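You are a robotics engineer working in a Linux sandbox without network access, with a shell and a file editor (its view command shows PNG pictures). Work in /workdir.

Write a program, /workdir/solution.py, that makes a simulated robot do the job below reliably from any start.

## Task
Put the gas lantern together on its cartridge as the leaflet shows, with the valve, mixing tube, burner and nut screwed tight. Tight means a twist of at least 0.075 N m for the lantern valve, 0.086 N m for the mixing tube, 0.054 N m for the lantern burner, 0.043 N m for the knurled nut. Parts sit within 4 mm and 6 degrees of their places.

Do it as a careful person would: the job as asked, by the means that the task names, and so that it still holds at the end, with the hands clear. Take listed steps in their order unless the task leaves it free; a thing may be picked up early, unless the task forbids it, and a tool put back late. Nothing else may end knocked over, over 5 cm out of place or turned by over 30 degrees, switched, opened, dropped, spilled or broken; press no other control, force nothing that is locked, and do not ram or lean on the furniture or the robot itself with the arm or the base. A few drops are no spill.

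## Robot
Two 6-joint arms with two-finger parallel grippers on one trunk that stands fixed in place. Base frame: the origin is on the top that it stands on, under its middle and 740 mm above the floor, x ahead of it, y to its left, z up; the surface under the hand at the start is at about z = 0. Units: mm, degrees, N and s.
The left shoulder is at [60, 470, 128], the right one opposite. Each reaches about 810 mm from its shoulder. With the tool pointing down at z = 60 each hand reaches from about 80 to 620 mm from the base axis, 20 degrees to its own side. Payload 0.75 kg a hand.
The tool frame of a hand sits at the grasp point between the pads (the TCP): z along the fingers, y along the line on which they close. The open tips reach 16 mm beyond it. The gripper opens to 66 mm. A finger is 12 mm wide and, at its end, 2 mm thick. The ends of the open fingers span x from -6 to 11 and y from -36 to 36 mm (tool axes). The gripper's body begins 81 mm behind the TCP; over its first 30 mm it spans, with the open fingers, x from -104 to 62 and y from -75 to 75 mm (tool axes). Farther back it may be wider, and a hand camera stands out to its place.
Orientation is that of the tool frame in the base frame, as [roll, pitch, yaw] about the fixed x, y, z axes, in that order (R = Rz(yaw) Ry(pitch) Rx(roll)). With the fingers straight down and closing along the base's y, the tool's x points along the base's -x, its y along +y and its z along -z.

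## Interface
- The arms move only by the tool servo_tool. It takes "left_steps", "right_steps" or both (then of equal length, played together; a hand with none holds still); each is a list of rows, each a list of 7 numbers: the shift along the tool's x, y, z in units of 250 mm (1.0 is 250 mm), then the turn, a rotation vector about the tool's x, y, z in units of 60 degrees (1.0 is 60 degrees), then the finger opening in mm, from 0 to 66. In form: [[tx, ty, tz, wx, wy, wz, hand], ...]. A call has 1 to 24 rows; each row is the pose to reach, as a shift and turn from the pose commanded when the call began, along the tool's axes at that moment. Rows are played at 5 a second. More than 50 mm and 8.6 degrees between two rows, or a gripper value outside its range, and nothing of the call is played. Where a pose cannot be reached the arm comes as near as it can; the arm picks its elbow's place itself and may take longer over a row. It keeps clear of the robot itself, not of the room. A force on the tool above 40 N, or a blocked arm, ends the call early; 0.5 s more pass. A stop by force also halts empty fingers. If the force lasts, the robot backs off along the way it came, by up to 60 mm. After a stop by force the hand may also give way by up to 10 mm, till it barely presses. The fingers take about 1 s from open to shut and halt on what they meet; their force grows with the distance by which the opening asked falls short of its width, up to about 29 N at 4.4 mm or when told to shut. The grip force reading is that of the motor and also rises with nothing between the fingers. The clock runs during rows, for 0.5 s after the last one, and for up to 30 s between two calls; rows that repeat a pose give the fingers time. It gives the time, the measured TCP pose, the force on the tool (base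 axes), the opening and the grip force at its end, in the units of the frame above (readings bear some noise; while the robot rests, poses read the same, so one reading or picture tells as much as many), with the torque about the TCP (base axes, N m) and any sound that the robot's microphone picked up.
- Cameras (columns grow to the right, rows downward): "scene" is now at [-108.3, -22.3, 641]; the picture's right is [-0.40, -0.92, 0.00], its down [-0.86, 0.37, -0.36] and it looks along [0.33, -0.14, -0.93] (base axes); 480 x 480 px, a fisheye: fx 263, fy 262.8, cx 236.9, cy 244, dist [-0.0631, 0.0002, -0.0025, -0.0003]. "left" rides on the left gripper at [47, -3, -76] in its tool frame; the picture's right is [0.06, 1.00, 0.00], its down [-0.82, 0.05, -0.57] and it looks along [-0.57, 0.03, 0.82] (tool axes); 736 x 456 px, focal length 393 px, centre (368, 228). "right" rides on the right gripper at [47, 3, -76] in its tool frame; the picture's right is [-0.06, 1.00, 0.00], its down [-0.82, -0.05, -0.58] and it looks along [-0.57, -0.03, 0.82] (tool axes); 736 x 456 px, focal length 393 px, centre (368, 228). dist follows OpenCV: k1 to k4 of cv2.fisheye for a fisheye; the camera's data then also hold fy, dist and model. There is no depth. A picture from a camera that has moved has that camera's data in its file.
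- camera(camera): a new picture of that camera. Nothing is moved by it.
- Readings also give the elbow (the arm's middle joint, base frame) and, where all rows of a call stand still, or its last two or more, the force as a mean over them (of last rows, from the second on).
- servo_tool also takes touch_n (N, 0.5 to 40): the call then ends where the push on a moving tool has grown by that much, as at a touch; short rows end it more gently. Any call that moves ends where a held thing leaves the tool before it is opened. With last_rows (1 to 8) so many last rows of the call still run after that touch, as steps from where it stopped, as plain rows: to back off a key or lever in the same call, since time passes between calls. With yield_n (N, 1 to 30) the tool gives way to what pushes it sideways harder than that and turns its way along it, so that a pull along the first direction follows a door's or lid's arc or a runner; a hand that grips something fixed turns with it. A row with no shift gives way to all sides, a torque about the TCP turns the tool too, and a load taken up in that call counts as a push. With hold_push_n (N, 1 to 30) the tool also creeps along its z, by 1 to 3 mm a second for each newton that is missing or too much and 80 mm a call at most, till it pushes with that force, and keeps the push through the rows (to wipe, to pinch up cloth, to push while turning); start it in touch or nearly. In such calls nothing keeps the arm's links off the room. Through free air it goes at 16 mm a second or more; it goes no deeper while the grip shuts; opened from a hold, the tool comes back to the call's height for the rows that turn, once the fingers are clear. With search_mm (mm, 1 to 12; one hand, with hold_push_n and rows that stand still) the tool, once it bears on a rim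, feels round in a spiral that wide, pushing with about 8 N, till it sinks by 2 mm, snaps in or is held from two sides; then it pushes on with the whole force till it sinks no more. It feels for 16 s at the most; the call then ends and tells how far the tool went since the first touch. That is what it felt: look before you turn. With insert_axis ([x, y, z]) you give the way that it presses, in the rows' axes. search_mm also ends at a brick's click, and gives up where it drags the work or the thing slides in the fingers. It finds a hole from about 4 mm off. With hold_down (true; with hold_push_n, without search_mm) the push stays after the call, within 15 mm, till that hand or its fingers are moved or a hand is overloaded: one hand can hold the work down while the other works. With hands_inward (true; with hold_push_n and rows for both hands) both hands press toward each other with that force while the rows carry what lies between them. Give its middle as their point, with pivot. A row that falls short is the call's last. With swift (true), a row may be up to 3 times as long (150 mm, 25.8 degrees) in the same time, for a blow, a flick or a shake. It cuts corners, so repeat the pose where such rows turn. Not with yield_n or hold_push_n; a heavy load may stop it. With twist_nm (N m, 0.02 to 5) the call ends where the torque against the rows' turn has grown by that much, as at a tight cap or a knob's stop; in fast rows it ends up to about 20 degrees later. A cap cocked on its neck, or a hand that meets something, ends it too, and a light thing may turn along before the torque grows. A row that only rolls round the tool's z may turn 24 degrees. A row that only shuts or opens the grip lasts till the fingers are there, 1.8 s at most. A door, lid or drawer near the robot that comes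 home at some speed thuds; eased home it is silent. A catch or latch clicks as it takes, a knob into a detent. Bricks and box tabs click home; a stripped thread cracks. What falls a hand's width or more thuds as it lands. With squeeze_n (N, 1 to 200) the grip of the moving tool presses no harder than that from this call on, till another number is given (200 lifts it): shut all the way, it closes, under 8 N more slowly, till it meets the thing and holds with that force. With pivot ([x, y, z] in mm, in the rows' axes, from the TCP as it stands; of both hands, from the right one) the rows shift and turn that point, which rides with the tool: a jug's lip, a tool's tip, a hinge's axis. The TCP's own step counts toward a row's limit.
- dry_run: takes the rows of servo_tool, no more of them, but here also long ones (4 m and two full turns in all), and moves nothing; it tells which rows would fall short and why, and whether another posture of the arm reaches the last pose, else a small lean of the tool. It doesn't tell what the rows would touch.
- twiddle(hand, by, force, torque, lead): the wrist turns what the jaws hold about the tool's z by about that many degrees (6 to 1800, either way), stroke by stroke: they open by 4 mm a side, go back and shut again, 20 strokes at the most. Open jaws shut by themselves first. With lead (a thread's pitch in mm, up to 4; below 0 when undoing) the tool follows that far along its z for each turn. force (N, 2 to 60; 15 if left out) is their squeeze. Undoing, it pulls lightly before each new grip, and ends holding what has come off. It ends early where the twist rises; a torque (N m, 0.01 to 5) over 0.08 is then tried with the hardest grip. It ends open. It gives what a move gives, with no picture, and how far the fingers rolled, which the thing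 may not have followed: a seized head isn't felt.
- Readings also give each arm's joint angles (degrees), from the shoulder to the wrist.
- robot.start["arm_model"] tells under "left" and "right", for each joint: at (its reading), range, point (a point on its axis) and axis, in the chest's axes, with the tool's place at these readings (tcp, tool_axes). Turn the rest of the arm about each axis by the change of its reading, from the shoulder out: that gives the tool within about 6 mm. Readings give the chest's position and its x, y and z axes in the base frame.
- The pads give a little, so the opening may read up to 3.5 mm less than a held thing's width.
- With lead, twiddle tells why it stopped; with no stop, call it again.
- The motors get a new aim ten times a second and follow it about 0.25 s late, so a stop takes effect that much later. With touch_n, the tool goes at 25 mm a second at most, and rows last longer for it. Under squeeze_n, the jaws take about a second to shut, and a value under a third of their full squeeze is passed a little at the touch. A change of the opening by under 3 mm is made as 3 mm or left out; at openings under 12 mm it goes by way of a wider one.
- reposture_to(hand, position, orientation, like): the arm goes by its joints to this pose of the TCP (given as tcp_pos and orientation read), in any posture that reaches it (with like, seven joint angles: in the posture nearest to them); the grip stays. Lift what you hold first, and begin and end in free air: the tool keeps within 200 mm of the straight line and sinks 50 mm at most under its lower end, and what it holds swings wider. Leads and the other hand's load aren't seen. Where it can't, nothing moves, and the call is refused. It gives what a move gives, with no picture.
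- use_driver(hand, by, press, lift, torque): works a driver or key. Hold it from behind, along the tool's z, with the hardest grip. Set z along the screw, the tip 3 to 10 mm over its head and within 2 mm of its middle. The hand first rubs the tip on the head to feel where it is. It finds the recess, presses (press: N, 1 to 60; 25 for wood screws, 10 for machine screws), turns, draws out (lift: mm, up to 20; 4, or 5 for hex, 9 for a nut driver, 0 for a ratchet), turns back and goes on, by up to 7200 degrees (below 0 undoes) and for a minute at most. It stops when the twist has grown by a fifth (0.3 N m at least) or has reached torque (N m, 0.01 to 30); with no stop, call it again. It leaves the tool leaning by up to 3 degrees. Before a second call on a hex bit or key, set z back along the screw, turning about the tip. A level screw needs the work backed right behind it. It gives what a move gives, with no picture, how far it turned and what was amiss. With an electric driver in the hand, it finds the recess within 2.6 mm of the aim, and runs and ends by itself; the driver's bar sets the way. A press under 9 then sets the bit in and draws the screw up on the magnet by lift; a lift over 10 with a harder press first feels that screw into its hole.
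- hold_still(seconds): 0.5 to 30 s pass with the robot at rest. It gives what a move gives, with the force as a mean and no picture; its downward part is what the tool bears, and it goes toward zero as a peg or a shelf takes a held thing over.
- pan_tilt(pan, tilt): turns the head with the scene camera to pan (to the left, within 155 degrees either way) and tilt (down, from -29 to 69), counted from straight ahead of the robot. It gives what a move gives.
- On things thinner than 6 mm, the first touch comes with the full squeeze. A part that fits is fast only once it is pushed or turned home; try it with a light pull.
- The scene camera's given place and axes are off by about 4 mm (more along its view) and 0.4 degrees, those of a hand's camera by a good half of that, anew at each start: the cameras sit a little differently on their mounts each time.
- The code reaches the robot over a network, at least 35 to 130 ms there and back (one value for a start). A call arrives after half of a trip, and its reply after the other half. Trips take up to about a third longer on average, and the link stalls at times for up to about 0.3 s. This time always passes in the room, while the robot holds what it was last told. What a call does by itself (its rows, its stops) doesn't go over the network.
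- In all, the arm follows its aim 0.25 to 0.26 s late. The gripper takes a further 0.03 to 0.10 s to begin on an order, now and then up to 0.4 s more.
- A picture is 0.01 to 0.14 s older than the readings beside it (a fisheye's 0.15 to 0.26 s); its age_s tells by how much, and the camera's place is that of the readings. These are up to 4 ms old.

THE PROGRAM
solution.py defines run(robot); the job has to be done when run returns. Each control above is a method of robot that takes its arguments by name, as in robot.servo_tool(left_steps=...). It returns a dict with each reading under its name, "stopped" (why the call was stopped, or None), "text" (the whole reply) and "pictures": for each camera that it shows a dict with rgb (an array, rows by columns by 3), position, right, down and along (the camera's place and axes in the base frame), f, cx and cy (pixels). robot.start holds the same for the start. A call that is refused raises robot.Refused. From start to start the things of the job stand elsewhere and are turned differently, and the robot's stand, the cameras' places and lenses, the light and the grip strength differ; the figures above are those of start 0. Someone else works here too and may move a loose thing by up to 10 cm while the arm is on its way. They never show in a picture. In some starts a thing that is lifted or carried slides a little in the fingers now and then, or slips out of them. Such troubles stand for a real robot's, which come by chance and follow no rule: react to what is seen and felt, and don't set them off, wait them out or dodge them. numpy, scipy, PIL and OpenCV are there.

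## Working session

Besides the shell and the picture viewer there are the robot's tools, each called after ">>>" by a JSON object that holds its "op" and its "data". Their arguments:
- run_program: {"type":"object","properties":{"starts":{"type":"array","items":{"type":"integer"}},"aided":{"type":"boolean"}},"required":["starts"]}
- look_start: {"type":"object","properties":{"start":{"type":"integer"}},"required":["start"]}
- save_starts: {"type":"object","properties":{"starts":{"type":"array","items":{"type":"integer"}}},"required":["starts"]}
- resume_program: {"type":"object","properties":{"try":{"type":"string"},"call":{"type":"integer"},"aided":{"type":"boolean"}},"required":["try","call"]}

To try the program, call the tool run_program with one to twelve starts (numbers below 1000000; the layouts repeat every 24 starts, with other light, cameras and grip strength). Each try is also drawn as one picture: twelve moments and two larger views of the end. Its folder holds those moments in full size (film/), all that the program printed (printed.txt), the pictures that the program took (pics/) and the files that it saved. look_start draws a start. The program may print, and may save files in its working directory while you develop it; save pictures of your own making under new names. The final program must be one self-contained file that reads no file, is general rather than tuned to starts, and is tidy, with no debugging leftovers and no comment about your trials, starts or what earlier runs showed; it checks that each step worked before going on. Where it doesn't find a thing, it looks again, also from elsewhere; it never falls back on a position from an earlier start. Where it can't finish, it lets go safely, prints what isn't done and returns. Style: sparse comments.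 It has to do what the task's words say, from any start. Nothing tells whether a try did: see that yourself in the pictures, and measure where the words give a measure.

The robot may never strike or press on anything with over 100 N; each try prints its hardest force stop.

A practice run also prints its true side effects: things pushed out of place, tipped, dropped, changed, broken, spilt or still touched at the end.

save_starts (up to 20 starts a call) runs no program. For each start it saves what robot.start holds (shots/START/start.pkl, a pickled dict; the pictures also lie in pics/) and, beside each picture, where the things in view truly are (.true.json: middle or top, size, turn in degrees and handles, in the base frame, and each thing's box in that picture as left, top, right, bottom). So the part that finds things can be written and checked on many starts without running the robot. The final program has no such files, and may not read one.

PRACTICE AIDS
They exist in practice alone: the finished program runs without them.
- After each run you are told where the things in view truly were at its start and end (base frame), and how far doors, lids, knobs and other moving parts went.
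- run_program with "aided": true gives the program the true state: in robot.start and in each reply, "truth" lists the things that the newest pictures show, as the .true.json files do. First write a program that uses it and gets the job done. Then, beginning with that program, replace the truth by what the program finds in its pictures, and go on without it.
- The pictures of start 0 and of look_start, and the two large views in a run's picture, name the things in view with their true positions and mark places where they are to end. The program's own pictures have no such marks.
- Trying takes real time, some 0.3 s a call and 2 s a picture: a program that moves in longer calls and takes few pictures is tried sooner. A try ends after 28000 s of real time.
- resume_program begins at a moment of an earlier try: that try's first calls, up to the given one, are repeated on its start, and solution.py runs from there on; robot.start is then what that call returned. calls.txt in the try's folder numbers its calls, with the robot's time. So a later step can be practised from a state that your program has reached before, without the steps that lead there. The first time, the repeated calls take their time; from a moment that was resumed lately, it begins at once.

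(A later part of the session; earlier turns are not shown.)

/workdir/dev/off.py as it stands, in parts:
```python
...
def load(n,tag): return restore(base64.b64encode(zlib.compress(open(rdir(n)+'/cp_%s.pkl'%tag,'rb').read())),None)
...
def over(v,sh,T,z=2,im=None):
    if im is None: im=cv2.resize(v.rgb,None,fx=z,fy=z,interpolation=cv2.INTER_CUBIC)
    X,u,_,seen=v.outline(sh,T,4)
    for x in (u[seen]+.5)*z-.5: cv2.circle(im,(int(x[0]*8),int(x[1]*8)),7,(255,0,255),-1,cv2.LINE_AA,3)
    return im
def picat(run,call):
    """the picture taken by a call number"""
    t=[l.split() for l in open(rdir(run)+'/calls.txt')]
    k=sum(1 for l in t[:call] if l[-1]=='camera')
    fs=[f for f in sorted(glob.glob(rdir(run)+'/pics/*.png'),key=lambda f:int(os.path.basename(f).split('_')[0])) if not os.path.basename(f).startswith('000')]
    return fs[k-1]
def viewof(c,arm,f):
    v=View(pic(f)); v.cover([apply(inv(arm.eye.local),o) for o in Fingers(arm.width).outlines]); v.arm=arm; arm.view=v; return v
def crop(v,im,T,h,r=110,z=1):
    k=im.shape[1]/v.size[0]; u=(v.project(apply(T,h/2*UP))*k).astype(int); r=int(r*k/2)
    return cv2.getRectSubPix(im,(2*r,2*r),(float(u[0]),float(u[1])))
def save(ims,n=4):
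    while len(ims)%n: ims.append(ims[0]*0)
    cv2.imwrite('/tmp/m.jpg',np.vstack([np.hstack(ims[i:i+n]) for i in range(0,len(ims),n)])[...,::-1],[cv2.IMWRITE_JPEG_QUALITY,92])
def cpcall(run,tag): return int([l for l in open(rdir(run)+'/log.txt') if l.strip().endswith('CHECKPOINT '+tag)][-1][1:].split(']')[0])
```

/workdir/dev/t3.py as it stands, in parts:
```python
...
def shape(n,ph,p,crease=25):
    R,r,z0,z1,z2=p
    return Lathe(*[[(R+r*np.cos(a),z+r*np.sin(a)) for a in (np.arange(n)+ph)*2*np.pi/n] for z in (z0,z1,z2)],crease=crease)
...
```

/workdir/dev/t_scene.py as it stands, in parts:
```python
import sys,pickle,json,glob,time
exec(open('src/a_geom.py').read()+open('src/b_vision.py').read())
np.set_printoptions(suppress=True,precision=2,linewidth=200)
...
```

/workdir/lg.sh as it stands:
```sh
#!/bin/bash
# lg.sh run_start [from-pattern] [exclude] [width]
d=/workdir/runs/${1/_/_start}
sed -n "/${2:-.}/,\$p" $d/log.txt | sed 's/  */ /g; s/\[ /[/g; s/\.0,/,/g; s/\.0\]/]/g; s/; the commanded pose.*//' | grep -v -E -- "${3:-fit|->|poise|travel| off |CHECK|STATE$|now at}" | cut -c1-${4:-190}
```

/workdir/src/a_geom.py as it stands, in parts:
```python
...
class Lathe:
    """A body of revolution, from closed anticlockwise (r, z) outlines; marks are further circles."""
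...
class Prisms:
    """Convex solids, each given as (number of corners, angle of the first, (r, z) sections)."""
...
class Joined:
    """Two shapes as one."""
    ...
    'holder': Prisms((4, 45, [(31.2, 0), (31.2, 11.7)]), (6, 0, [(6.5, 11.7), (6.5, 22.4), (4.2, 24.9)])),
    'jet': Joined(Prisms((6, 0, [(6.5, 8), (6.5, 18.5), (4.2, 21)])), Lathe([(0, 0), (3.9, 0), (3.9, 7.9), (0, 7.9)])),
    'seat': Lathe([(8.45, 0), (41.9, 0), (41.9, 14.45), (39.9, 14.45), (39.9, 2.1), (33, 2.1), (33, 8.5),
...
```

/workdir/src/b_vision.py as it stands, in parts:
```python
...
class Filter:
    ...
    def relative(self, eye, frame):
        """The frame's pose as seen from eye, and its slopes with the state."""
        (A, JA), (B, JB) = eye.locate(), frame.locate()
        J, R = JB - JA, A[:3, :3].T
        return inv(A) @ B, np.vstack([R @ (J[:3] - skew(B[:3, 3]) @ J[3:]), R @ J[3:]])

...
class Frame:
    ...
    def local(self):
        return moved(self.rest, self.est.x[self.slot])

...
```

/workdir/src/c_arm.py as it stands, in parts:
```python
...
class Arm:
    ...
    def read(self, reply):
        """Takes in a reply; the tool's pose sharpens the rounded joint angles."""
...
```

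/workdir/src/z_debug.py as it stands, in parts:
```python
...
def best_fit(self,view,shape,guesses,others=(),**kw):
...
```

```bash
cd /workdir; ./lg.sh 023_2 . "fit|->|poise|travel| off |CHECK|STATE$" 200 | head -230
```

```text
[46] plan valve 37.7 left [0. -55.61 -75.37]
[56] closed [-0.45 -0.53 0.6 ] width 14.9
[58] held True [0.38 0.19 49.16] [-0.4 -0.33] width 14.9 T([-13, 115] z[31, 75] y-70.0 t1 @58)
[58] vantage 0.51 [-33.43 23.73 0. ]
[60] vantage True True foot [-34.4 25.22 107.89] lag1 0.1 q6 2.2 Mz 0.02 w 14.9 in [0.37 0.19 49.17] [-0.4 -0.35] T([126, 75] z[108, 152] y-90.0 t0 @60)
[66] gate foot [0.41 0.44 90.71] lag1 0.1 q6 -1.4 Mz -0.02 w 14.9
[67] rests foot [-0.25 0.71 88.88] lag1 0.2 q6 -1.4 Mz 0.01 w 14.9
[70] stroke 0.041 lag -0.37 foot [-0.13 0.31 88.44] lag1 0.4 q6 -161.6 Mz -0.01 w 14.9
[74] now at [0.18 0.2 88.81] T([179, 54] z[89, 133] y110.0 t0 @74) T([178, 50] z[0, 95] y-90.0 t0 @74)
[79] closed [0.16 -1.77 2.16] width 14.9
[83] stroke -0.005 lag -0.12 foot [2.4 -1.42 87.6 ] lag1 0.2 q6 -161.8 Mz 0.01 w 14.9
[87] now at [0.1 0.18 87.92] T([179, 55] z[88, 132] y140.0 t0 @87) T([181, 48] z[0, 95] y-94.0 t0 @87)
[92] closed [0.14 -0.45 2.23] width 14.9
[96] stroke 0.051 lag -0.24 foot [2.48 -0.74 86.35] lag1 0.1 q6 -161.8 Mz 0.03 w 14.9
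[100] now at [0.12 0.17 87.29] T([176, 57] z[87, 131] y170.0 t0 @100) T([183, 47] z[0, 95] y-96.0 t0 @100)
[107] closed [-0.21 1.06 2.2 ] width 14.9
[111] REPLY servo_tool stopped in row 22 (left hand): the torque grew by the amount asked
[114] twist 0.045 lag -1.40 foot [0.63 0.85 86.09] lag1 1.0 q6 -90.6 Mz 0.06 w 14.9
[116] twist 0.142 lag -1.45 foot [0.57 0.86 86.06] lag1 1.0 q6 -91.7 Mz 0.13 w 14.9
[118] twist 0.154 lag -1.26 foot [0.58 0.87 85.96] lag1 1.0 q6 -93.1 Mz 0.14 w 14.9
[120] twist 0.182 lag -1.36 foot [0.62 0.79 86. ] lag1 1.0 q6 -94.2 Mz 0.13 w 14.9
[124] inspect [0.07 0.06 -0.23] [0.01 0.18] T([165, 49] z[86, 130] y-90.0 t0 @124) T([183, 48] z[0, 95] y-96.0 t0 @124)
[124] plan jet 40.9 left [0. 349.63 -74.8 ]
[137] closed [0. 0.39 -0.43] width 11.2
[139] held True [-2.01 0.08 26.7 ] [2.13 -0.06] width 11.2 T([189, 202] z[36, 57] y-101.0 t0 @139)
[139] vantage 1.14 [28.5 13.41 0. ]
[141] vantage True True foot [30.59 13.73 142.44] lag1 -0.1 q6 -5.1 Mz 0.02 w 11.2 in [-2.33 0.05 27.05] [2.52 0.02] T([205, 64] z[144, 165] y-165.0 t2 @141)
[147] gate foot [0.53 0.06 127.47] lag1 0.4 q6 -0.9 Mz 0.02 w 11.2
[152] gate foot [0.31 -0.34 127.26] lag1 0.4 q6 -1.0 Mz 0.01 w 11.2
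[158] gate foot [1.42 -0.27 127.3 ] lag1 0.4 q6 -1.3 Mz -0.01 w 11.2
[162] gate foot [-0.72 -1.04 127.5 ] lag1 0.4 q6 -0.9 Mz 0.01 w 11.2
[167] gate foot [1.31 1.56 128.02] lag1 0.5 q6 -1.4 Mz 0.03 w 11.2
[171] gate foot [0.32 -1.56 125.99] lag1 0.2 q6 -1.1 Mz 0.0 w 11.2
[172] rests foot [0.5 -1.97 120.28] lag1 0.2 q6 -1.1 Mz 0.0 w 11.2
[176] inspect [-0.23 -0.15 0.26] [-0.17 -0.14] T([175, 49] z[120, 141] y-165.0 t0 @176) T([183, 48] z[0, 95] y-96.0 t0 @176)
[176] plan seat 43.7 left [0. -101.08 -74.78]
[188] closed [1.05 -0.16 0.16] width 2.0
[190] held True [3.21 -40.49 26.19] [-0.17 -0.62] width 2.0 T([14, 218] z[31, 48] y-79.0 t1 @190)
[190] vantage 1.03 [-66.62 -6.08 0. ]
[191] REPLY servo_tool stopped in row 7 (left hand): the held thing left the tool
[191] TROUBLE seat stopped in row 7 (left hand): the held thing left the tool
[192] truth T([109, 180] z[0, 15] y-35.0 t0 @192) T([183, 48] z[0, 95] y-96.0 t0 @192)
[199] plan seat 40.5 left [0. -20.68 -74.81]
[210] closed [0.08 -0.3 -0.13] width 1.7
[212] held True [1.34 -40.27 25.94] [0. -0.88] width 1.7 T([108, 182] z[31, 48] y-35.0 t1 @212)
[212] vantage 1.03 [-66.63 -6.05 0. ]
[214] vantage True True foot [-65.24 -6.24 155.05] lag1 -0.1 q6 2.1 Mz -0.03 w 1.7 in [1.37 -40.17 26.1 ] [-0.11 -1.17] T([109, 43] z[155, 170] y-89.0 t0 @214)
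[222] gate foot [-0.02 0.03 136.48] lag1 -0.0 q6 -7.0 Mz -0.02 w 1.7
[228] gate foot [0.24 -1.48 127.56] lag1 0.4 q6 -7.4 Mz -0.04 w 1.7
[235] gate foot [-0.25 -0.3 126.9 ] lag1 0.3 q6 -7.0 Mz 0.03 w 1.7
[236] rests foot [-0.34 0.38 117.11] lag1 0.3 q6 -6.9 Mz -0.01 w 1.7
[240] inspect [-0.22 0.31 0.09] [-0.05 -0.02] T([175, 50] z[116, 131] y-89.0 t0 @240) T([183, 48] z[0, 95] y-96.0 t0 @240)
[240] plan tube 42.1 left [0. -19.43 -74.79]
[252] closed [1.02 0.74 0.91] width 26.4
[254] held True [0.21 -0.09 25.63] [0.07 0.29] width 26.4 T([266, 230] z[33, 88] y-65.0 t0 @254)
[254] vantage 1.15 [-38.59 -3.52 0. ]
[256] vantage True True foot [-36.65 -4.6 157.77] lag1 -0.1 q6 4.1 Mz -0.02 w 26.4 in [0.25 -0.1 25.51] [0.19 0.27] T([138, 45] z[157, 213] y-120.0 t0 @256)
[262] gate foot [0.36 -0.29 135.6 ] lag1 -0.1 q6 -0.8 Mz -0.01 w 26.4
[268] gate foot [-0.01 0.67 123.27] lag1 -0.2 q6 -1.0 Mz -0.01 w 26.4
[269] rests foot [-0.11 0.63 122.39] lag1 0.2 q6 -1.0 Mz 0.01 w 26.4
[272] stroke 0.019 lag -0.61 foot [0.23 0.69 121.55] lag1 0.3 q6 -161.4 Mz -0.01 w 26.4
[276] now at [-0.07 -0.24 121.95] T([175, 49] z[122, 177] y79.0 t0 @276) T([183, 49] z[0, 95] y-96.0 t0 @276)
[283] closed [-0.21 1.41 3.08] width 26.4
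[287] stroke 0.004 lag -0.60 foot [0.37 -0.58 120.85] lag1 0.3 q6 -161.4 Mz 0.06 w 26.4
[291] now at [-0.09 -0.18 120.99] T([174, 50] z[121, 176] y110.0 t0 @291) T([183, 49] z[0, 95] y-96.0 t0 @291)
[295] closed [0.09 -0.03 1.04] width 26.4
[299] stroke 0.014 lag -0.33 foot [0.36 0.19 119.84] lag1 0.2 q6 -161.6 Mz 0.04 w 26.4
[303] now at [-0.08 -0.18 120.12] T([174, 50] z[120, 175] y140.0 t0 @303) T([183, 49] z[0, 95] y-96.0 t0 @303)
[308] closed [-0. -0.24 1. ] width 26.4
[313] REPLY servo_tool stopped in row 14 (left hand): the torque grew by the amount asked
[316] twist 0.154 lag -1.43 foot [1.28 -0.16 118.94] lag1 1.0 q6 -144.4 Mz 0.19 w 26.4
[318] twist 0.224 lag -1.63 foot [1.3 -0.28 118.89] lag1 1.0 q6 -145.4 Mz 0.23 w 26.7
[322] inspect [-0.21 0.09 1.03] [-0.05 0.23] T([175, 51] z[119, 174] y-138.0 t0 @322) T([184, 50] z[0, 95] y-97.0 t0 @322)
[322] plan burner 43.7 left [0. -36.69 -74.61]
[334] closed [0.13 -0.58 -0.16] width 23.1
[336] held True [0.6 0.01 21.15] [-0.06 -0.24] width 23.1 T([234, 338] z[32, 127] y-76.0 t1 @336)
[336] vantage 1.15 [-36.74 -3.46 0. ]
[338] vantage True True foot [-35.82 -2.46 188.29] lag1 -0.0 q6 3.6 Mz -0.01 w 23.1 in [0.53 0.01 21.41] [-0.14 -0.24] T([140, 48] z[188, 282] y-114.0 t0 @338)
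[343] gate foot [-0.37 -0.27 171.9 ] lag1 0.4 q6 -1.4 Mz 0.04 w 23.1
[347] gate foot [-0.2 -0.06 170.56] lag1 0.2 q6 -1.0 Mz 0.03 w 23.1
[348] rests foot [-0.15 -0.13 168.56] lag1 0.2 q6 -1.0 Mz -0.02 w 23.1
[351] stroke 0.022 lag -0.33 foot [0.37 -0.38 167.82] lag1 0.3 q6 -161.7 Mz 0.06 w 23.1
[355] now at [-0.3 0.01 169.12] T([175, 51] z[168, 262] y84.0 t0 @355) T([184, 50] z[0, 95] y-96.0 t0 @355)
[359] closed [0.3 -1.43 0.5 ] width 23.1
[363] stroke 0.037 lag -0.17 foot [2.92 -1.16 167.53] lag1 0.2 q6 -161.8 Mz 0.01 w 22.8
[367] now at [-0.28 0.03 168.18] T([179, 49] z[167, 261] y113.0 t0 @367) T([187, 47] z[0, 95] y-100.0 t0 @367)
[371] closed [0.16 -0.55 2.61] width 22.8
[375] stroke -0.024 lag -0.38 foot [2.57 -1.2 166.85] lag1 0.1 q6 -161.5 Mz 0.03 w 22.8
[379] now at [-0.25 0.04 167.27] T([181, 47] z[166, 260] y143.0 t0 @379) T([189, 46] z[0, 95] y-102.0 t0 @379)
[383] closed [0.18 -0.13 1.3 ] width 23.1
[388] REPLY servo_tool stopped in row 4 (left hand): the torque grew by the amount asked
[391] twist 0.074 lag -1.36 foot [1.25 0.41 166.2 ] lag1 1.0 q6 -100.7 Mz 0.08 w 23.1
[393] twist 0.075 lag -1.60 foot [1.36 0.38 166.18] lag1 1.0 q6 -101.7 Mz 0.11 w 23.1
[395] twist 0.097 lag -1.70 foot [1.38 0.33 166.13] lag1 1.0 q6 -102.8 Mz 0.14 w 23.1
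[397] twist 0.085 lag -1.50 foot [1.39 0.44 166.2 ] lag1 1.0 q6 -104.2 Mz 0.15 w 23.1
[399] twist 0.105 lag -2.01 foot [1.39 0.38 166.11] lag1 1.0 q6 -104.9 Mz 0.18 w 23.1
[400] stroke 0.116 lag -2.01 foot [1.39 0.38 166.11] lag1 1.0 q6 -104.9 Mz 0.18 w 23.1
[404] now at [-0.26 0.05 166.42] T([182, 48] z[165, 259] y-127.0 t0 @404) T([190, 46] z[0, 95] y-103.0 t0 @404)
[411] closed [-0.26 -0.03 1.66] width 23.1
[413] REPLY servo_tool stopped in row 2 (left hand): the torque grew by the amount asked
[416] twist 0.067 lag -1.24 foot [-0.24 -0.01 166.29] lag1 1.1 q6 167.3 Mz 0.07 w 23.1
[418] twist 0.085 lag -1.44 foot [-0.18 0.14 166.26] lag1 1.0 q6 166.3 Mz 0.11 w 23.1
[420] twist 0.124 lag -1.54 foot [-0.15 -0.12 166.17] lag1 1.0 q6 165.2 Mz 0.2 w 23.1
[422] twist 0.128 lag -1.65 foot [-0.15 -0.17 166.15] lag1 1.0 q6 164.1 Mz 0.16 w 23.1
[424] twist 0.085 lag -1.14 foot [-0.15 -0.54 166.05] lag1 1.0 q6 162.4 Mz 0.15 w 23.1
[425] stroke 0.075 lag -1.14 foot [-0.15 -0.54 166.05] lag1 1.0 q6 162.4 Mz 0.15 w 23.1
[429] now at [-0.28 0.03 166.51] T([182, 48] z[165, 259] y-127.0 t0 @429) T([190, 47] z[0, 95] y-102.0 t0 @429)
[436] closed [0.08 -0.55 0.58] width 23.1
[438] REPLY servo_tool stopped in row 2 (left hand): the torque grew by the amount asked
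[441] twist 0.066 lag -1.30 foot [-0.13 0.05 165.82] lag1 1.1 q6 166.2 Mz 0.09 w 23.1
[443] twist 0.097 lag -1.13 foot [-0.13 0.09 165.86] lag1 1.1 q6 164.8 Mz 0.1 w 23.1
[445] twist 0.116 lag -1.24 foot [-0.2 -0.08 165.78] lag1 1.0 q6 163.7 Mz 0.09 w 23.1
[447] twist 0.096 lag -1.20 foot [-0.23 -0.01 165.82] lag1 1.0 q6 162.5 Mz 0.12 w 23.1
[449] twist 0.107 lag -1.41 foot [-0.22 -0.35 165.8 ] lag1 1.0 q6 161.5 Mz 0.09 w 23.1
[450] stroke 0.086 lag -1.41 foot [-0.22 -0.35 165.8 ] lag1 1.0 q6 161.5 Mz 0.09 w 23.1
[454] now at [-0.26 0.05 166.35] T([182, 49] z[165, 259] y-128.0 t0 @454) T([190, 47] z[0, 95] y-101.0 t0 @454)
[461] closed [-0.02 0.32 1.28] width 23.1
[463] REPLY servo_tool stopped in row 2 (left hand): the torque grew by the amount asked
[466] twist 0.116 lag -1.00 foot [-0.01 0.15 166.24] lag1 1.1 q6 166.9 Mz 0.12 w 23.1
[468] twist 0.077 lag -1.20 foot [-0. 0.04 166.24] lag1 1.1 q6 165.9 Mz 0.12 w 23.1
[470] twist 0.136 lag -1.20 foot [-0.02 0.13 166.25] lag1 1.0 q6 164.7 Mz 0.21 w 23.1
[472] twist 0.106 lag -1.31 foot [0.01 -0.14 166.24] lag1 1.0 q6 163.6 Mz 0.17 w 23.1
[474] twist 0.106 lag -0.91 foot [-0.11 -0.44 166.26] lag1 1.0 q6 162.0 Mz 0.12 w 23.1
[478] inspect [-0.27 0.26 0.98] [0.07 -0.2 ] T([181, 51] z[165, 259] y-128.0 t0 @478) T([190, 49] z[0, 95] y-101.0 t0 @478)
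[478] plan mantle 43.7 left [0. -75.69 -73.89]
[489] closed [0.44 -1.02 0.24] width 27.1
[491] held True [0.86 -0.02 26.36] [-0.44 -0.04] width 27.1 T([101, 315] z[33, 64] y-57.0 t1 @491)
[491] vantage 1.14 [-10.82 37.47 0. ]
[493] vantage True True foot [-10.4 38.18 274.59] lag1 0.2 q6 -1.3 Mz 0.01 w 27.1 in [0.85 -0.06 26.22] [-0.03 0.09] T([171, 89] z[275, 305] y-55.0 t0 @493)
[500] gate foot [0.31 -1.36 254.88] lag1 0.1 q6 -1.2 Mz 0.01 w 27.1
[504] rests foot [-0.94 0.64 182.47] lag1 0.0 q6 -1.3 Mz 0.0 w 27.1
[508] inspect [-0.28 -0.42 0.17] [-0.02 -0.06] T([181, 50] z[184, 214] y-58.0 t0 @508) T([190, 49] z[0, 95] y-101.0 t0 @508)
[508] plan guard 26.8 left [45. -103.1 -73.82]
[520] closed [-0.77 -0.16 -1.75] width 3.0
[522] held True [52. -31.79 61.75] [-42.56 -4.24] width 2.6 T([245, -123] z[23, 102] y-120.0 t5 @522)
[522] vantage 0.63 [-46.77 161.25 0. ]
[525] vantage True True foot [-43.28 163.24 274.12] lag1 -0.8 q6 -20.9 Mz -0.03 w 2.6 in [52.07 -28.91 60.87] [-42.46 -6.25] T([139, 214] z[273, 349] y-91.0 t2 @525)
[533] gate foot [1.07 -0.02 124.67] lag1 0.0 q6 -20.3 Mz -0.02 w 2.6
[538] gate foot [0.8 0.62 121.14] lag1 0.4 q6 -20.2 Mz -0.04 w 2.6
[539] rests foot [1.14 0.04 119.49] lag1 0.5 q6 -20.3 Mz -0.02 w 2.6
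[543] inspect [1.09 -0.05 0.59] [-0. -0.1] T([183, 50] z[119, 191] y-91.0 t0 @543) T([190, 49] z[0, 95] y-101.0 t0 @543)
[543] plan globe 32.1 right [30. 43.01 77.16]
[554] closed [0.68 -0.87 -0.72] width 59.1
[556] held True [42.45 0.9 83.33] [-31.28 -0.31] width 59.1 T([250, -298] z[31, 132] y-66.0 t1 @556)
[556] vantage 0.90 [-22.2 -97.4 0. ]
[558] vantage True True foot [-19.78 -125.32 269.84] lag1 0.1 q6 2.4 Mz -0.02 w 59.1 in [67.08 -6.02 69.98] [-55. 5.01] T([161, -47] z[270, 372] y-32.0 t1 @558)
[567] gate foot [0.8 0.64 198.97] lag1 1.5 q6 -1.4 Mz 0.02 w 58.4
[574] gate foot [0.84 -0.66 197.49] lag1 1.5 q6 -1.3 Mz 0.01 w 58.4
[581] gate foot [2.4 1.76 198.85] lag1 1.4 q6 -1.9 Mz 0.03 w 58.7
[588] gate foot [-10.41 0.11 159.15] lag1 -1.9 q6 -0.7 Mz 0.06 w 58.4
[595] gate foot [1.43 3.63 128.92] lag1 0.8 q6 -4.8 Mz 0.14 w 55.1
[602] gate foot [0.35 1.62 126.26] lag1 0.8 q6 -5.1 Mz 0.15 w 54.5
[609] gate foot [1.22 2.88 125.71] lag1 0.5 q6 -4.6 Mz 0.16 w 54.5
[616] gate foot [-2.21 2.57 122.53] lag1 0.1 q6 -3.7 Mz 0.13 w 54.5
[623] gate foot [0.72 0.8 119.29] lag1 0.1 q6 -5.1 Mz 0.05 w 54.5
[624] rests foot [1.98 0.76 116.54] lag1 0.2 q6 -3.6 Mz 0.04 w 54.5
[628] inspect [2.66 -0.13 -1. ] [1.87 0. ] T([12, 156] z[-1, 61] y-116.0 t90 @628) T([195, 68] z[0, 95] y-119.0 t0 @628)
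[628] plan shield 43.7 left [0. -82.92 -72.32]
[642] closed [0.74 -0.14 -1.32] width 20.5
[644] held True [0.11 -0.04 20.05] [0.17 -0.11] width 20.5 T([130, -79] z[32, 46] y-103.0 t0 @644)
[644] vantage 1.07 [-56.98 -7.68 0. ]
[646] vantage True True foot [-57.24 -8.18 275.56] lag1 -2.2 q6 6.8 Mz 0.03 w 20.5 in [0.12 -0.03 20.02] [0.16 -0.14] T([131, 64] z[275, 289] y-92.0 t0 @646)
[654] gate foot [-0.34 -0.23 256.34] lag1 0.3 q6 -1.1 Mz 0.0 w 20.5
[658] rests foot [-0.41 0.03 218.45] lag1 0.2 q6 -1.0 Mz 0.01 w 20.5
[662] inspect [-0.53 -0. -2.74] [-0.14 -0.65] T([187, 72] z[214, 228] y-91.0 t0 @662) T([195, 68] z[0, 95] y-119.0 t0 @662)
[662] plan hood 35.8 right [30. 83.69 77.14]
[674] closed [0.34 -0.56 -0.04] width 35.0
[676] held True [11.75 -0.02 30.47] [-30.02 0.07] width 35.0 T([89, -236] z[33, 58] y-61.0 t0 @676)
[676] vantage 0.62 [-116.95 5.84 0. ]
[679] vantage True True foot [-115.99 5.44 273.8 ] lag1 0.1 q6 16.0 Mz 0.04 w 35.0 in [11.74 -0.01 30.42] [-29.9 0.04] T([72, 78] z[273, 298] y-69.0 t0 @679)
[685] gate foot [-0.29 1.82 253.6 ] lag1 -0.1 q6 1.8 Mz -0.02 w 35.0
[689] rests foot [-0.16 0.25 223.15] lag1 -0.1 q6 1.6 Mz 0.0 w 35.0
[693] inspect [0.01 0.06 -6.82] [0.01 -0.18] T([188, 72] z[219, 244] y-68.0 t0 @693) T([195, 68] z[0, 95] y-119.0 t0 @693)
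[693] plan nut 30.0 right [30. 96.68 77.18]
[704] closed [0.26 0.55 0.17] width 24.8
[706] held True [6.32 -0.02 20.36] [-30.47 -0.09] width 24.8 T([23, -135] z[34, 54] y-103.0 t0 @706)
[706] vantage 0.97 [-18.4 -80.83 0. ]
[708] vantage True True foot [-21.48 -81.03 273.02] lag1 0.3 q6 1.7 Mz 0.0 w 24.8 in [6.37 0.02 20.13] [-30.31 -0.24] T([166, -10] z[272, 293] y-122.0 t1 @708)
[714] gate foot [-0.52 1.71 256.02] lag1 0.2 q6 1.6 Mz -0.02 w 24.8
[715] rests foot [-0.45 1.67 256.02] lag1 0.3 q6 1.6 Mz 0.0 w 24.8
[731] closed [0.01 0.46 1.13] width 24.8
[734] stroke 0.036 lag -0.34 foot [-0.17 -0.32 256.83] lag1 0.3 q6 -161.7 Mz 0.05 w 24.8
[738] now at [-0.11 -0.08 256.59] T([187, 72] z[255, 275] y77.0 t0 @738) T([195, 68] z[0, 95] y-119.0 t0 @738)
[744] closed [-0.04 0.69 0.9 ] width 25.1
[748] stroke -0.009 lag -0.22 foot [0.35 -0.56 255.65] lag1 0.1 q6 -161.8 Mz 0.05 w 24.8
[752] now at [-0.11 0.02 255.61] T([187, 72] z[254, 274] y108.0 t0 @752) T([195, 68] z[0, 95] y-119.0 t0 @752)
[759] closed [-0.16 0.88 3.44] width 24.8
[763] stroke 0.018 lag -0.27 foot [-0.07 -0.06 254.45] lag1 0.1 q6 -161.7 Mz 0.01 w 24.8
[767] now at [-0.05 -0.01 254.95] T([188, 72] z[253, 273] y140.0 t0 @767) T([195, 68] z[0, 95] y-119.0 t0 @767)
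[773] closed [-0.14 1.88 1.07] width 24.8
[779] stroke -0.019 lag -0.20 foot [-0.19 -0.82 253.89] lag1 0.2 q6 -161.8 Mz 0.02 w 24.8
[783] now at [-0.04 0.02 253.96] T([187, 72] z[252, 272] y170.0 t0 @783) T([194, 68] z[0, 95] y-120.0 t0 @783)
[787] closed [-0.12 0.67 1.45] width 24.8
[793] stroke 0.015 lag -0.25 foot [-0.08 -0.12 252.87] lag1 0.3 q6 -161.8 Mz 0.01 w 24.8
[797] now at [-0.05 0.01 253.03] T([187, 72] z[251, 271] y-158.0 t0 @797) T([194, 68] z[0, 95] y-120.0 t0 @797)
[804] closed [-0.22 0.42 1.62] width 24.8
[810] stroke 0.009 lag -0.12 foot [0.62 0.04 251.87] lag1 0.1 q6 -161.9 Mz 0.07 w 24.8
[814] now at [-0.05 0.04 252.04] T([187, 72] z[250, 270] y-128.0 t0 @814) T([194, 68] z[0, 95] y-120.0 t0 @814)
[819] closed [-0.52 1.23 1.93] width 24.8
[825] stroke 0.010 lag -0.09 foot [-0.2 0.01 250.88] lag1 0.2 q6 -161.9 Mz 0.02 w 24.8
[829] now at [-0.06 0.03 251.23] T([187, 72] z[249, 269] y-98.0 t0 @829) T([194, 68] z[0, 95] y-120.0 t0 @829)
[836] closed [0.02 0.69 0.89] width 24.8
[839] TROUBLE nut it does not get tight < assemble mount screw w [39.9, 39.9]
[840] truth T([187, 72] z[249, 269] y-98.0 t0 @840) T([194, 68] z[0, 95] y-120.0 t0 @840)
[850] closed [-0.21 0.98 0.83] width 25.1
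[852] REPLY servo_tool stopped in row 5 (left hand): the torque grew by the amount asked
[855] twist 0.046 lag -1.20 foot [0.41 0.39 251.51] lag1 1.1 q6 -37.6 Mz 0.11 w 25.1
[857] twist 0.117 lag -1.04 foot [0.41 0.5 251.52] lag1 1.0 q6 -39.0 Mz 0.04 w 25.1
[859] twist 0.087 lag -1.19 foot [0.44 0.43 251.46] lag1 1.0 q6 -40.0 Mz 0.11 w 25.1
[861] twist 0.018 lag -1.00 foot [0.4 0.53 251.47] lag1 1.0 q6 -41.4 Mz 0.08 w 25.1
[863] twist 0.024 lag -1.09 foot [0.46 0.36 251.39] lag1 0.9 q6 -42.5 Mz 0.07 w 25.1
[864] REPLY servo_tool stopped in row 3 (left hand): the torque grew by the amount asked
[867] twist 0.096 lag -0.90 foot [-0.06 -0.16 250.79] lag1 1.1 q6 -57.5 Mz 0.09 w 24.8
[869] twist 0.086 lag -1.20 foot [0.03 -0.19 250.83] lag1 1.0 q6 -58.4 Mz 0.1 w 24.8
[871] twist 0.086 lag -0.90 foot [0.03 -0.28 250.83] lag1 1.0 q6 -59.9 Mz 0.1 w 24.8
[873] twist 0.166 lag -1.60 foot [-0.01 -0.14 250.77] lag1 1.0 q6 -60.4 Mz 0.21 w 24.8
[877] inspect [-0.05 0.45 1.01] [0.19 0.33] T([187, 72] z[249, 269] y-142.0 t0 @877) T([194, 68] z[0, 95] y-120.0 t0 @877)
[880] END [] cpu 99.620790954
[880] cartridge T([194, 68] z[0, 95] y-120.0 t0 @877)
[880] valve T([179, 77] z[86, 130] y-117.0 t0 @839)
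[880] holder T([190, 201] z[0, 12] y-101.0 t0 @880)
[880] seat T([188, 72] z[116, 131] y-146.0 t0 @880)
[880] tube T([187, 72] z[119, 174] y-172.0 t0 @880)
[880] burner T([187, 72] z[165, 259] y-148.0 t0 @880)
[880] mantle T([187, 73] z[184, 214] y-77.0 t0 @839)
[880] guard T([189, 72] z[119, 191] y-100.0 t0 @880)
[880] globe T([12, 156] z[-1, 61] y-116.0 t90 @880)
[880] shield T([187, 72] z[214, 228] y-93.0 t0 @839)
[880] hood T([187, 72] z[219, 244] y-73.0 t0 @880)
[880] nut T([187, 72] z[249, 269] y-142.0 t0 @880)
```

```bash
cd /workdir; python3 - <<'E'
import json,glob
f=sorted(glob.glob('shots/0/**/*scene*.true.json',recursive=True))[0]
j=json.load(open(f))
for t in (j if isinstance(j,list) else j.get('things',j)): print({k:v for k,v in t.items() if k!='box'})
E
cat runs/023_start2/printed.txt | tail -30; cat dev/x8.py
```

```text
{'name': 'globe seat', 'centre': [1.0, 225.0, 8.0], 'size': [84.0, 84.0, 15.0], 'yaw': -90.0, 'tilt': 0, 'foot_top_z': [0.0, 15.0]}
{'name': 'mesh mantle', 'centre': [272.0, 276.0, 15.0], 'size': [28.0, 28.0, 30.0], 'yaw': -87.0, 'tilt': 0, 'foot_top_z': [0.0, 30.0]}
{'name': 'wire guard', 'centre': [267.0, -214.0, 36.0], 'size': [76.0, 76.0, 72.0], 'yaw': -82.0, 'tilt': 0, 'foot_top_z': [0.0, 72.0]}
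{'name': 'glass globe', 'centre': [265.0, -318.0, 50.0], 'size': [60.0, 60.0, 100.0], 'yaw': -88.0, 'tilt': 0, 'foot_top_z': [0.0, 100.0]}
{'name': 'heat shield', 'centre': [125.0, -134.0, 7.0], 'size': [66.0, 66.0, 14.0], 'yaw': -90.0, 'tilt': 0, 'foot_top_z': [0.0, 14.0]}
{'name': 'lantern hood', 'centre': [150.0, -314.0, 13.0], 'size': [94.0, 94.0, 25.0], 'yaw': -77.0, 'tilt': 0, 'foot_top_z': [0.0, 25.0]}
{'name': 'lantern valve', 'centre': [93.0, 201.0, 22.0], 'size': [32.0, 51.0, 44.0], 'yaw': -87.0, 'tilt': 0, 'foot_top_z': [0.0, 44.0]}
{'name': 'mixing tube', 'centre': [265.0, 188.0, 28.0], 'size': [28.0, 28.0, 55.0], 'yaw': -87.0, 'tilt': 0, 'foot_top_z': [0.0, 55.0]}
{'name': 'lantern burner', 'centre': [356.0, 257.0, 47.0], 'size': [24.0, 24.0, 94.0], 'yaw': -89.0, 'tilt': 0, 'foot_top_z': [0.0, 94.0]}
{'name': 'knurled nut', 'centre': [13.0, -180.0, 10.0], 'size': [26.0, 26.0, 20.0], 'yaw': -110.0, 'tilt': 0, 'foot_top_z': [0.0, 20.0]}
{'name': 'gas cartridge', 'centre': [178.0, 0.0, 48.0], 'size': [135.0, 131.0, 95.0], 'yaw': -90.0, 'tilt': 0, 'foot_top_z': [0.0, 95.0]}
{'name': 'lantern leaflet', 'centre': [433.0, -369.0, 133.0], 'size': [420.0, 193.0, 265.0], 'yaw': -89.0, 'tilt': 0, 'foot_top_z': [0.0, 265.0]}
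{'name': 'jet holder', 'centre': [169.0, 204.0, 6.0], 'size': [44.0, 44.0, 12.0], 'yaw': -77.0, 'tilt': 0, 'foot_top_z': [0.0, 12.0]}
seat: stopped in row 7 (left hand): the held thing left the tool; the commanded pose is now the measured one
nut: it does not get tight
def probe(c,arm,Ts,tag):
    back=inv(arm.chain(arm.aim)[0]); rows=[]
    for T in Ts:
        g=gap(back@T,np.eye(4)); rows.append([*(g[:3]/250).tolist(),*(g[3:]/(60*DEG)).tolist(),arm.opening])
    try: t=c.robot.r.dry_run(**{arm.side+'_steps':rows})['text']
    except c.robot.Refused as e: log(tag,'refused',e); return None
    import re
    m=re.search(r'\(row (\d+): ([^;]*);',t)
    return (int(m[1])-1,m[2]) if m else (None,t[:60])
def mast(c,arm,zs,angs):
    for ang in angs:
        out=[]
        for z in zs:
            ds=np.arange(120,28,-4); R=hand_axes(90*DEG+(ang+90)*DEG*.5,45*DEG)
            Ts=[pose(d*toward(ang*DEG)+z*UP-16*R[:,2],R) for d in ds]
            r=probe(c,arm,Ts,'m')
            out.append('z%d:%s'%(z,r and (ds[r[0]] if r[0] is not None else None))+('' if r and 'body' in r[1] else '?'))
        log('MAST',ang,'held' if arm.held else '',*out)
def topple(c,name):
    part=c.parts[name]; arm,lean,here,there=c.plan(part); c.take(arm,part,here,lean)
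    if name=='nut':
        T=arm.at(arm.q); c.travel(arm,pose([60,-150,130],hand_axes(90*DEG,45*DEG))); mast(c,arm,(5,15,30,45,60,80,100,130),(-60,)); c.travel(arm,T)
    turn=(-70 if lean>=29*DEG else 55)*DEG
    for shift in ([0,0,0],[30,0,0],[0,30,0],[0,-30,0],[-30,0,0]) if name!='jet' else ([50,-30,0],[-50,-30,0],[0,-55,0]):
        T=arm.at(arm.q); mid=part.middle
        S=pose(mid+shift)@pose(R=rot(-turn*toward(here+np.pi/2)))@pose(-mid)@T
        S=raised(S,10-apply(S,c.hull(arm))[:,2].min())
        if arm.solve(S) is not None and c.room(apply(S,c.hull(arm)),c.obstacles())>3: break
    else:
        log('no room to topple',name); S=raised(T,20)
    c.travel(arm,S); arm.held=None; arm.grip(LEAFLET[name].opening); c.withdraw(arm,70); c.park(arm)
    c.robot.camera(camera='scene'); t=Spy.truth[NAMES[name]]; log('TOPPLED',name,tru(name))
    part.put(None,pose(np.array(t['centre'])*[1,1,0]),spread()); part.found=True
def run(robot):
    robot=Spy(robot)
    try:
        c=Job(robot); c.search(); arm=c.arms[1]
        c.travel(arm,pose([60,-150,130],hand_axes(90*DEG,45*DEG)),25)
        mast(c,arm,(5,15,30,45,60,80,100,130,170,220,280),(-20,-60,-90))
        for y,z,lean in ((100,50,0),(200,30,0),(150,30,30),(100,150,0)):
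            xs=np.arange(170,-60,-10); Ts=[pose([x,y,z],hand_axes(arm.radial(np.array([x,y,0])),lean*DEG)) for x in xs]
            r=probe(c,arm,[pose([170,-50,200],hand_axes(76*DEG))]+Ts,'f'); log('FORE',y,z,lean,r,r and r[0] and xs[r[0]-1])
        names=['nut','jet','valve','tube','mantle','burner','guard','globe']
        for name in names:
            try: topple(c,name)
            except Trouble as e:
                log('TROUBLE',name,e); c.recover()
        for name in names:
            part=c.parts[name]
            arm=min(c.arms,key=lambda a:np.linalg.norm(a.shoulder-part.foot))
            if c.face(arm,part.foot+15*UP,225): c.snap(arm); log('PIC',name,arm.side,tru(name)); checkpoint(c,'pic_'+name)
        for a in c.arms: c.park(a)
        robot.camera(camera='scene'); checkpoint(c,'lying')
    finally: flush()
```

```bash
cd /workdir; cat > /tmp/j.py <<'E'
exec(open('/workdir/dev/off.py').read())
data=[]
for run in ['023_1','023_2','023_10','023_12','023_21','022_0','022_21','021_0']:
    try: c=load(run,'jet_held')
    except Exception as e: print(run,e); continue
    arm=[a for a in c.arms if a.held][0]; v=viewof(c,arm,picat(run,cpcall(run,'jet_held')))
    T,H=c.est.relative(arm.eye,arm.held); data.append((run,c,arm,v,T,H))
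def mk(r=6.5,z0=8,z1=18.5,rt=4.2,zt=21,rs=3.9): return Joined(Prisms((6,0,[(r,z0),(r,z1),(rt,zt)])),Lathe([(0,0),(rs,0),(rs,z0-.1),(0,z0-.1)]))
def ev(sh,verbose=False):
    s=[];ims=[]
    for run,c,arm,v,T,H in data:
        sl=H[:,arm.held.slot]@arm.held.slack; cov=sl@sl.T
        f=c.best_fit(v,sh,[(T,cov)]); s.append(f.score)
        if verbose:
            L=arm.eye.local@f.T; print(run,round(f.score,2),f.count,'old',arm.held.local[:3,3],'new',L[:3,3],np.degrees(L[:2,2]))
            ims.append(cv2.resize(crop(v,over(v,sh,f.T,4),f.T,21,100),(360,360)))
    if verbose: save(ims)
    return np.mean(s)
p=dict(r=6.5,z0=8,z1=18.5,rt=4.2,zt=21,rs=3.9); best=ev(mk(**p),True); print(best)
for it in range(2):
  for k,d in dict(r=.15,z0=.7,z1=.6,rt=.3,rs=.15,zt=.5).items():
    for sg in (1,-1):
        while True:
            q=dict(p); q[k]+=sg*d
            if q['z1']>q['zt']-.3: break
            s=ev(mk(**q))
            if s>best+.002: best,p=s,q
            else: break
  print(p,best)
ev(mk(**p),True)
E
time python3 /tmp/j.py
```

```text
023_21 [Errno 2] No such file or directory: '/workdir/runs/023_start21/cp_jet_held.pkl'
021_0 [Errno 2] No such file or directory: '/workdir/runs/021_start0/cp_jet_held.pkl'
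023_1 0.55 75 old [ 4.15 -0.03 28.83] new [ 4.22  0.06 29.08] [-14.21  -0.04]
023_2 0.52 88 old [-2.01  0.08 26.7 ] new [-1.22 -0.   26.47] [0.55 0.1 ]
023_10 0.59 86 old [-0.19  0.02 26.49] new [-0.46 -0.04 26.35] [0.35 0.14]
023_12 0.53 82 old [ 2.02  0.06 28.01] new [ 2.32  0.04 28.58] [-5.77 -0.04]
022_0 0.53 82 old [-0.62  0.09 27.35] new [-0.03  0.09 27.31] [ 0.3  -0.33]
022_21 0.6 85 old [-1.77 -0.01 26.43] new [-0.99 -0.04 25.95] [0.63 0.2 ]
0.5533585594424126
{'r': 6.65, 'z0': 9.399999999999999, 'z1': 19.1, 'rt': 4.2, 'zt': 21, 'rs': 4.05} 0.6899052008659514
{'r': 6.65, 'z0': 9.399999999999999, 'z1': 19.1, 'rt': 4.2, 'zt': 21, 'rs': 4.05} 0.6899052008659514
023_1 0.67 88 old [ 4.15 -0.03 28.83] new [ 3.55  0.15 30.5 ] [-13.79  -0.04]
023_2 0.67 88 old [-2.01  0.08 26.7 ] new [-2.02  0.06 27.93] [0.96 0.08]
023_10 0.73 86 old [-0.19  0.02 26.49] new [-1.32 -0.08 28.2 ] [0.59 0.12]
023_12 0.67 84 old [ 2.02  0.06 28.01] new [-0.16  0.11 29.33] [ 0.2  -0.17]
022_0 0.68 83 old [-0.62  0.09 27.35] new [-0.66  0.14 28.56] [ 0.83 -0.45]
022_21 0.72 86 old [-1.77 -0.01 26.43] new [-1.86 -0.05 27.79] [0.81 0.21]
real	0m4.233s
user	0m4.245s
sys	0m0.108s
```

View /tmp/m.jpg

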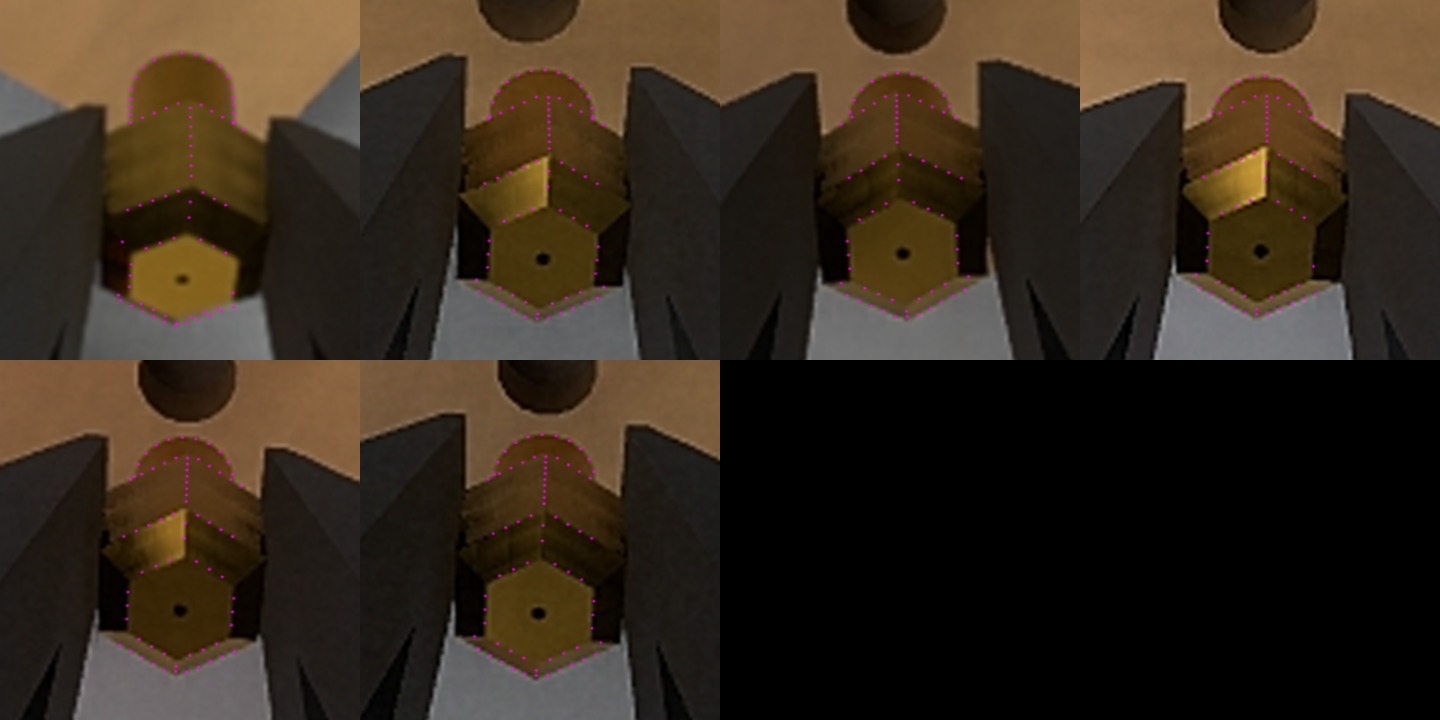

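```bash
cd /workdir; python3 - <<'E'
s=open('src/a_geom.py').read()
s=s.replace("""    'jet': Joined(Prisms((6, 0, [(6.5, 8), (6.5, 18.5), (4.2, 21)])), Lathe([(0, 0), (3.9, 0), (3.9, 7.9), (0, 7.9)])),""",
"""    'jet': Joined(Prisms((6, 0, [(6.55, 9.3), (6.55, 18.9), (4.15, 20.8)])), Lathe([(0, 0), (4, 0), (4, 9.2), (0, 9.2)])),""")
open('src/a_geom.py','w').write(s)
E
grep -E "TOPPLED|PIC|TROUBLE|no room" runs/024_start3/log.txt; python3 - <<'E'
exec(open('/workdir/dev/off.py').read())
ims=[]
for n in (189,191,193,195,197,200):
    try: ims.append(cv2.imread(picat('024_3',n))[...,::-1])
    except Exception as e: print(n,e)
print([i.shape for i in ims]); save([i for i in ims if i.shape[1]==736],2)
E
grep -n camera runs/024_start3/calls.txt | tail -14
```

```text
[52] TROUBLE nut out of reach
[67] TROUBLE jet it is not seen in the hand
[86] TOPPLED valve T([70.0, 106.0] z[-6.0, 35.0] y-171.0 t90 @86)
[106] TOPPLED tube T([305.0, 137.0] z[-6.0, 34.0] y-141.0 t90 @106)
[127] TOPPLED mantle T([257.0, 315.0] z[-4.0, 31.0] y-154.0 t90 @127)
[146] TOPPLED burner T([386.0, 240.0] z[-11.0, 28.0] y-162.0 t97 @146)
[161] no room to topple guard
[166] TOPPLED guard T([367.0, 0.0] z[0.0, 72.0] y-101.0 t0 @166)
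[184] TOPPLED globe T([240.0, -250.0] z[-3.0, 63.0] y-46.0 t90 @184)
[186] PIC nut left T([19.0, -92.0] z[0.0, 20.0] y-127.0 t0 @186)
[189] PIC valve left T([70.0, 106.0] z[-6.0, 35.0] y-171.0 t90 @189)
[191] PIC tube left T([305.0, 137.0] z[-6.0, 34.0] y-141.0 t90 @191)
[193] PIC mantle left T([257.0, 315.0] z[-4.0, 31.0] y-154.0 t90 @193)
[195] PIC burner left T([386.0, 240.0] z[-11.0, 28.0] y-162.0 t97 @195)
[197] PIC guard left T([367.0, 0.0] z[0.0, 72.0] y-101.0 t0 @197)
[200] PIC globe right T([240.0, -250.0] z[-3.0, 63.0] y-46.0 t90 @200)
[(456, 736, 3), (456, 736, 3), (456, 736, 3), (456, 736, 3), (456, 736, 3), (456, 736, 3)]
198:198 371.0 s camera
203:203 384.6 s camera
205:205 389.8 s camera
207:207 392.6 s camera
216:216 408.9 s camera
221:221 422.5 s camera
223:223 427.6 s camera
226:226 436.9 s camera
228:228 441.6 s camera
230:230 445.0 s camera
232:232 447.9 s camera
234:234 453.6 s camera
237:237 462.6 s camera
239:239 466.1 s camera
```

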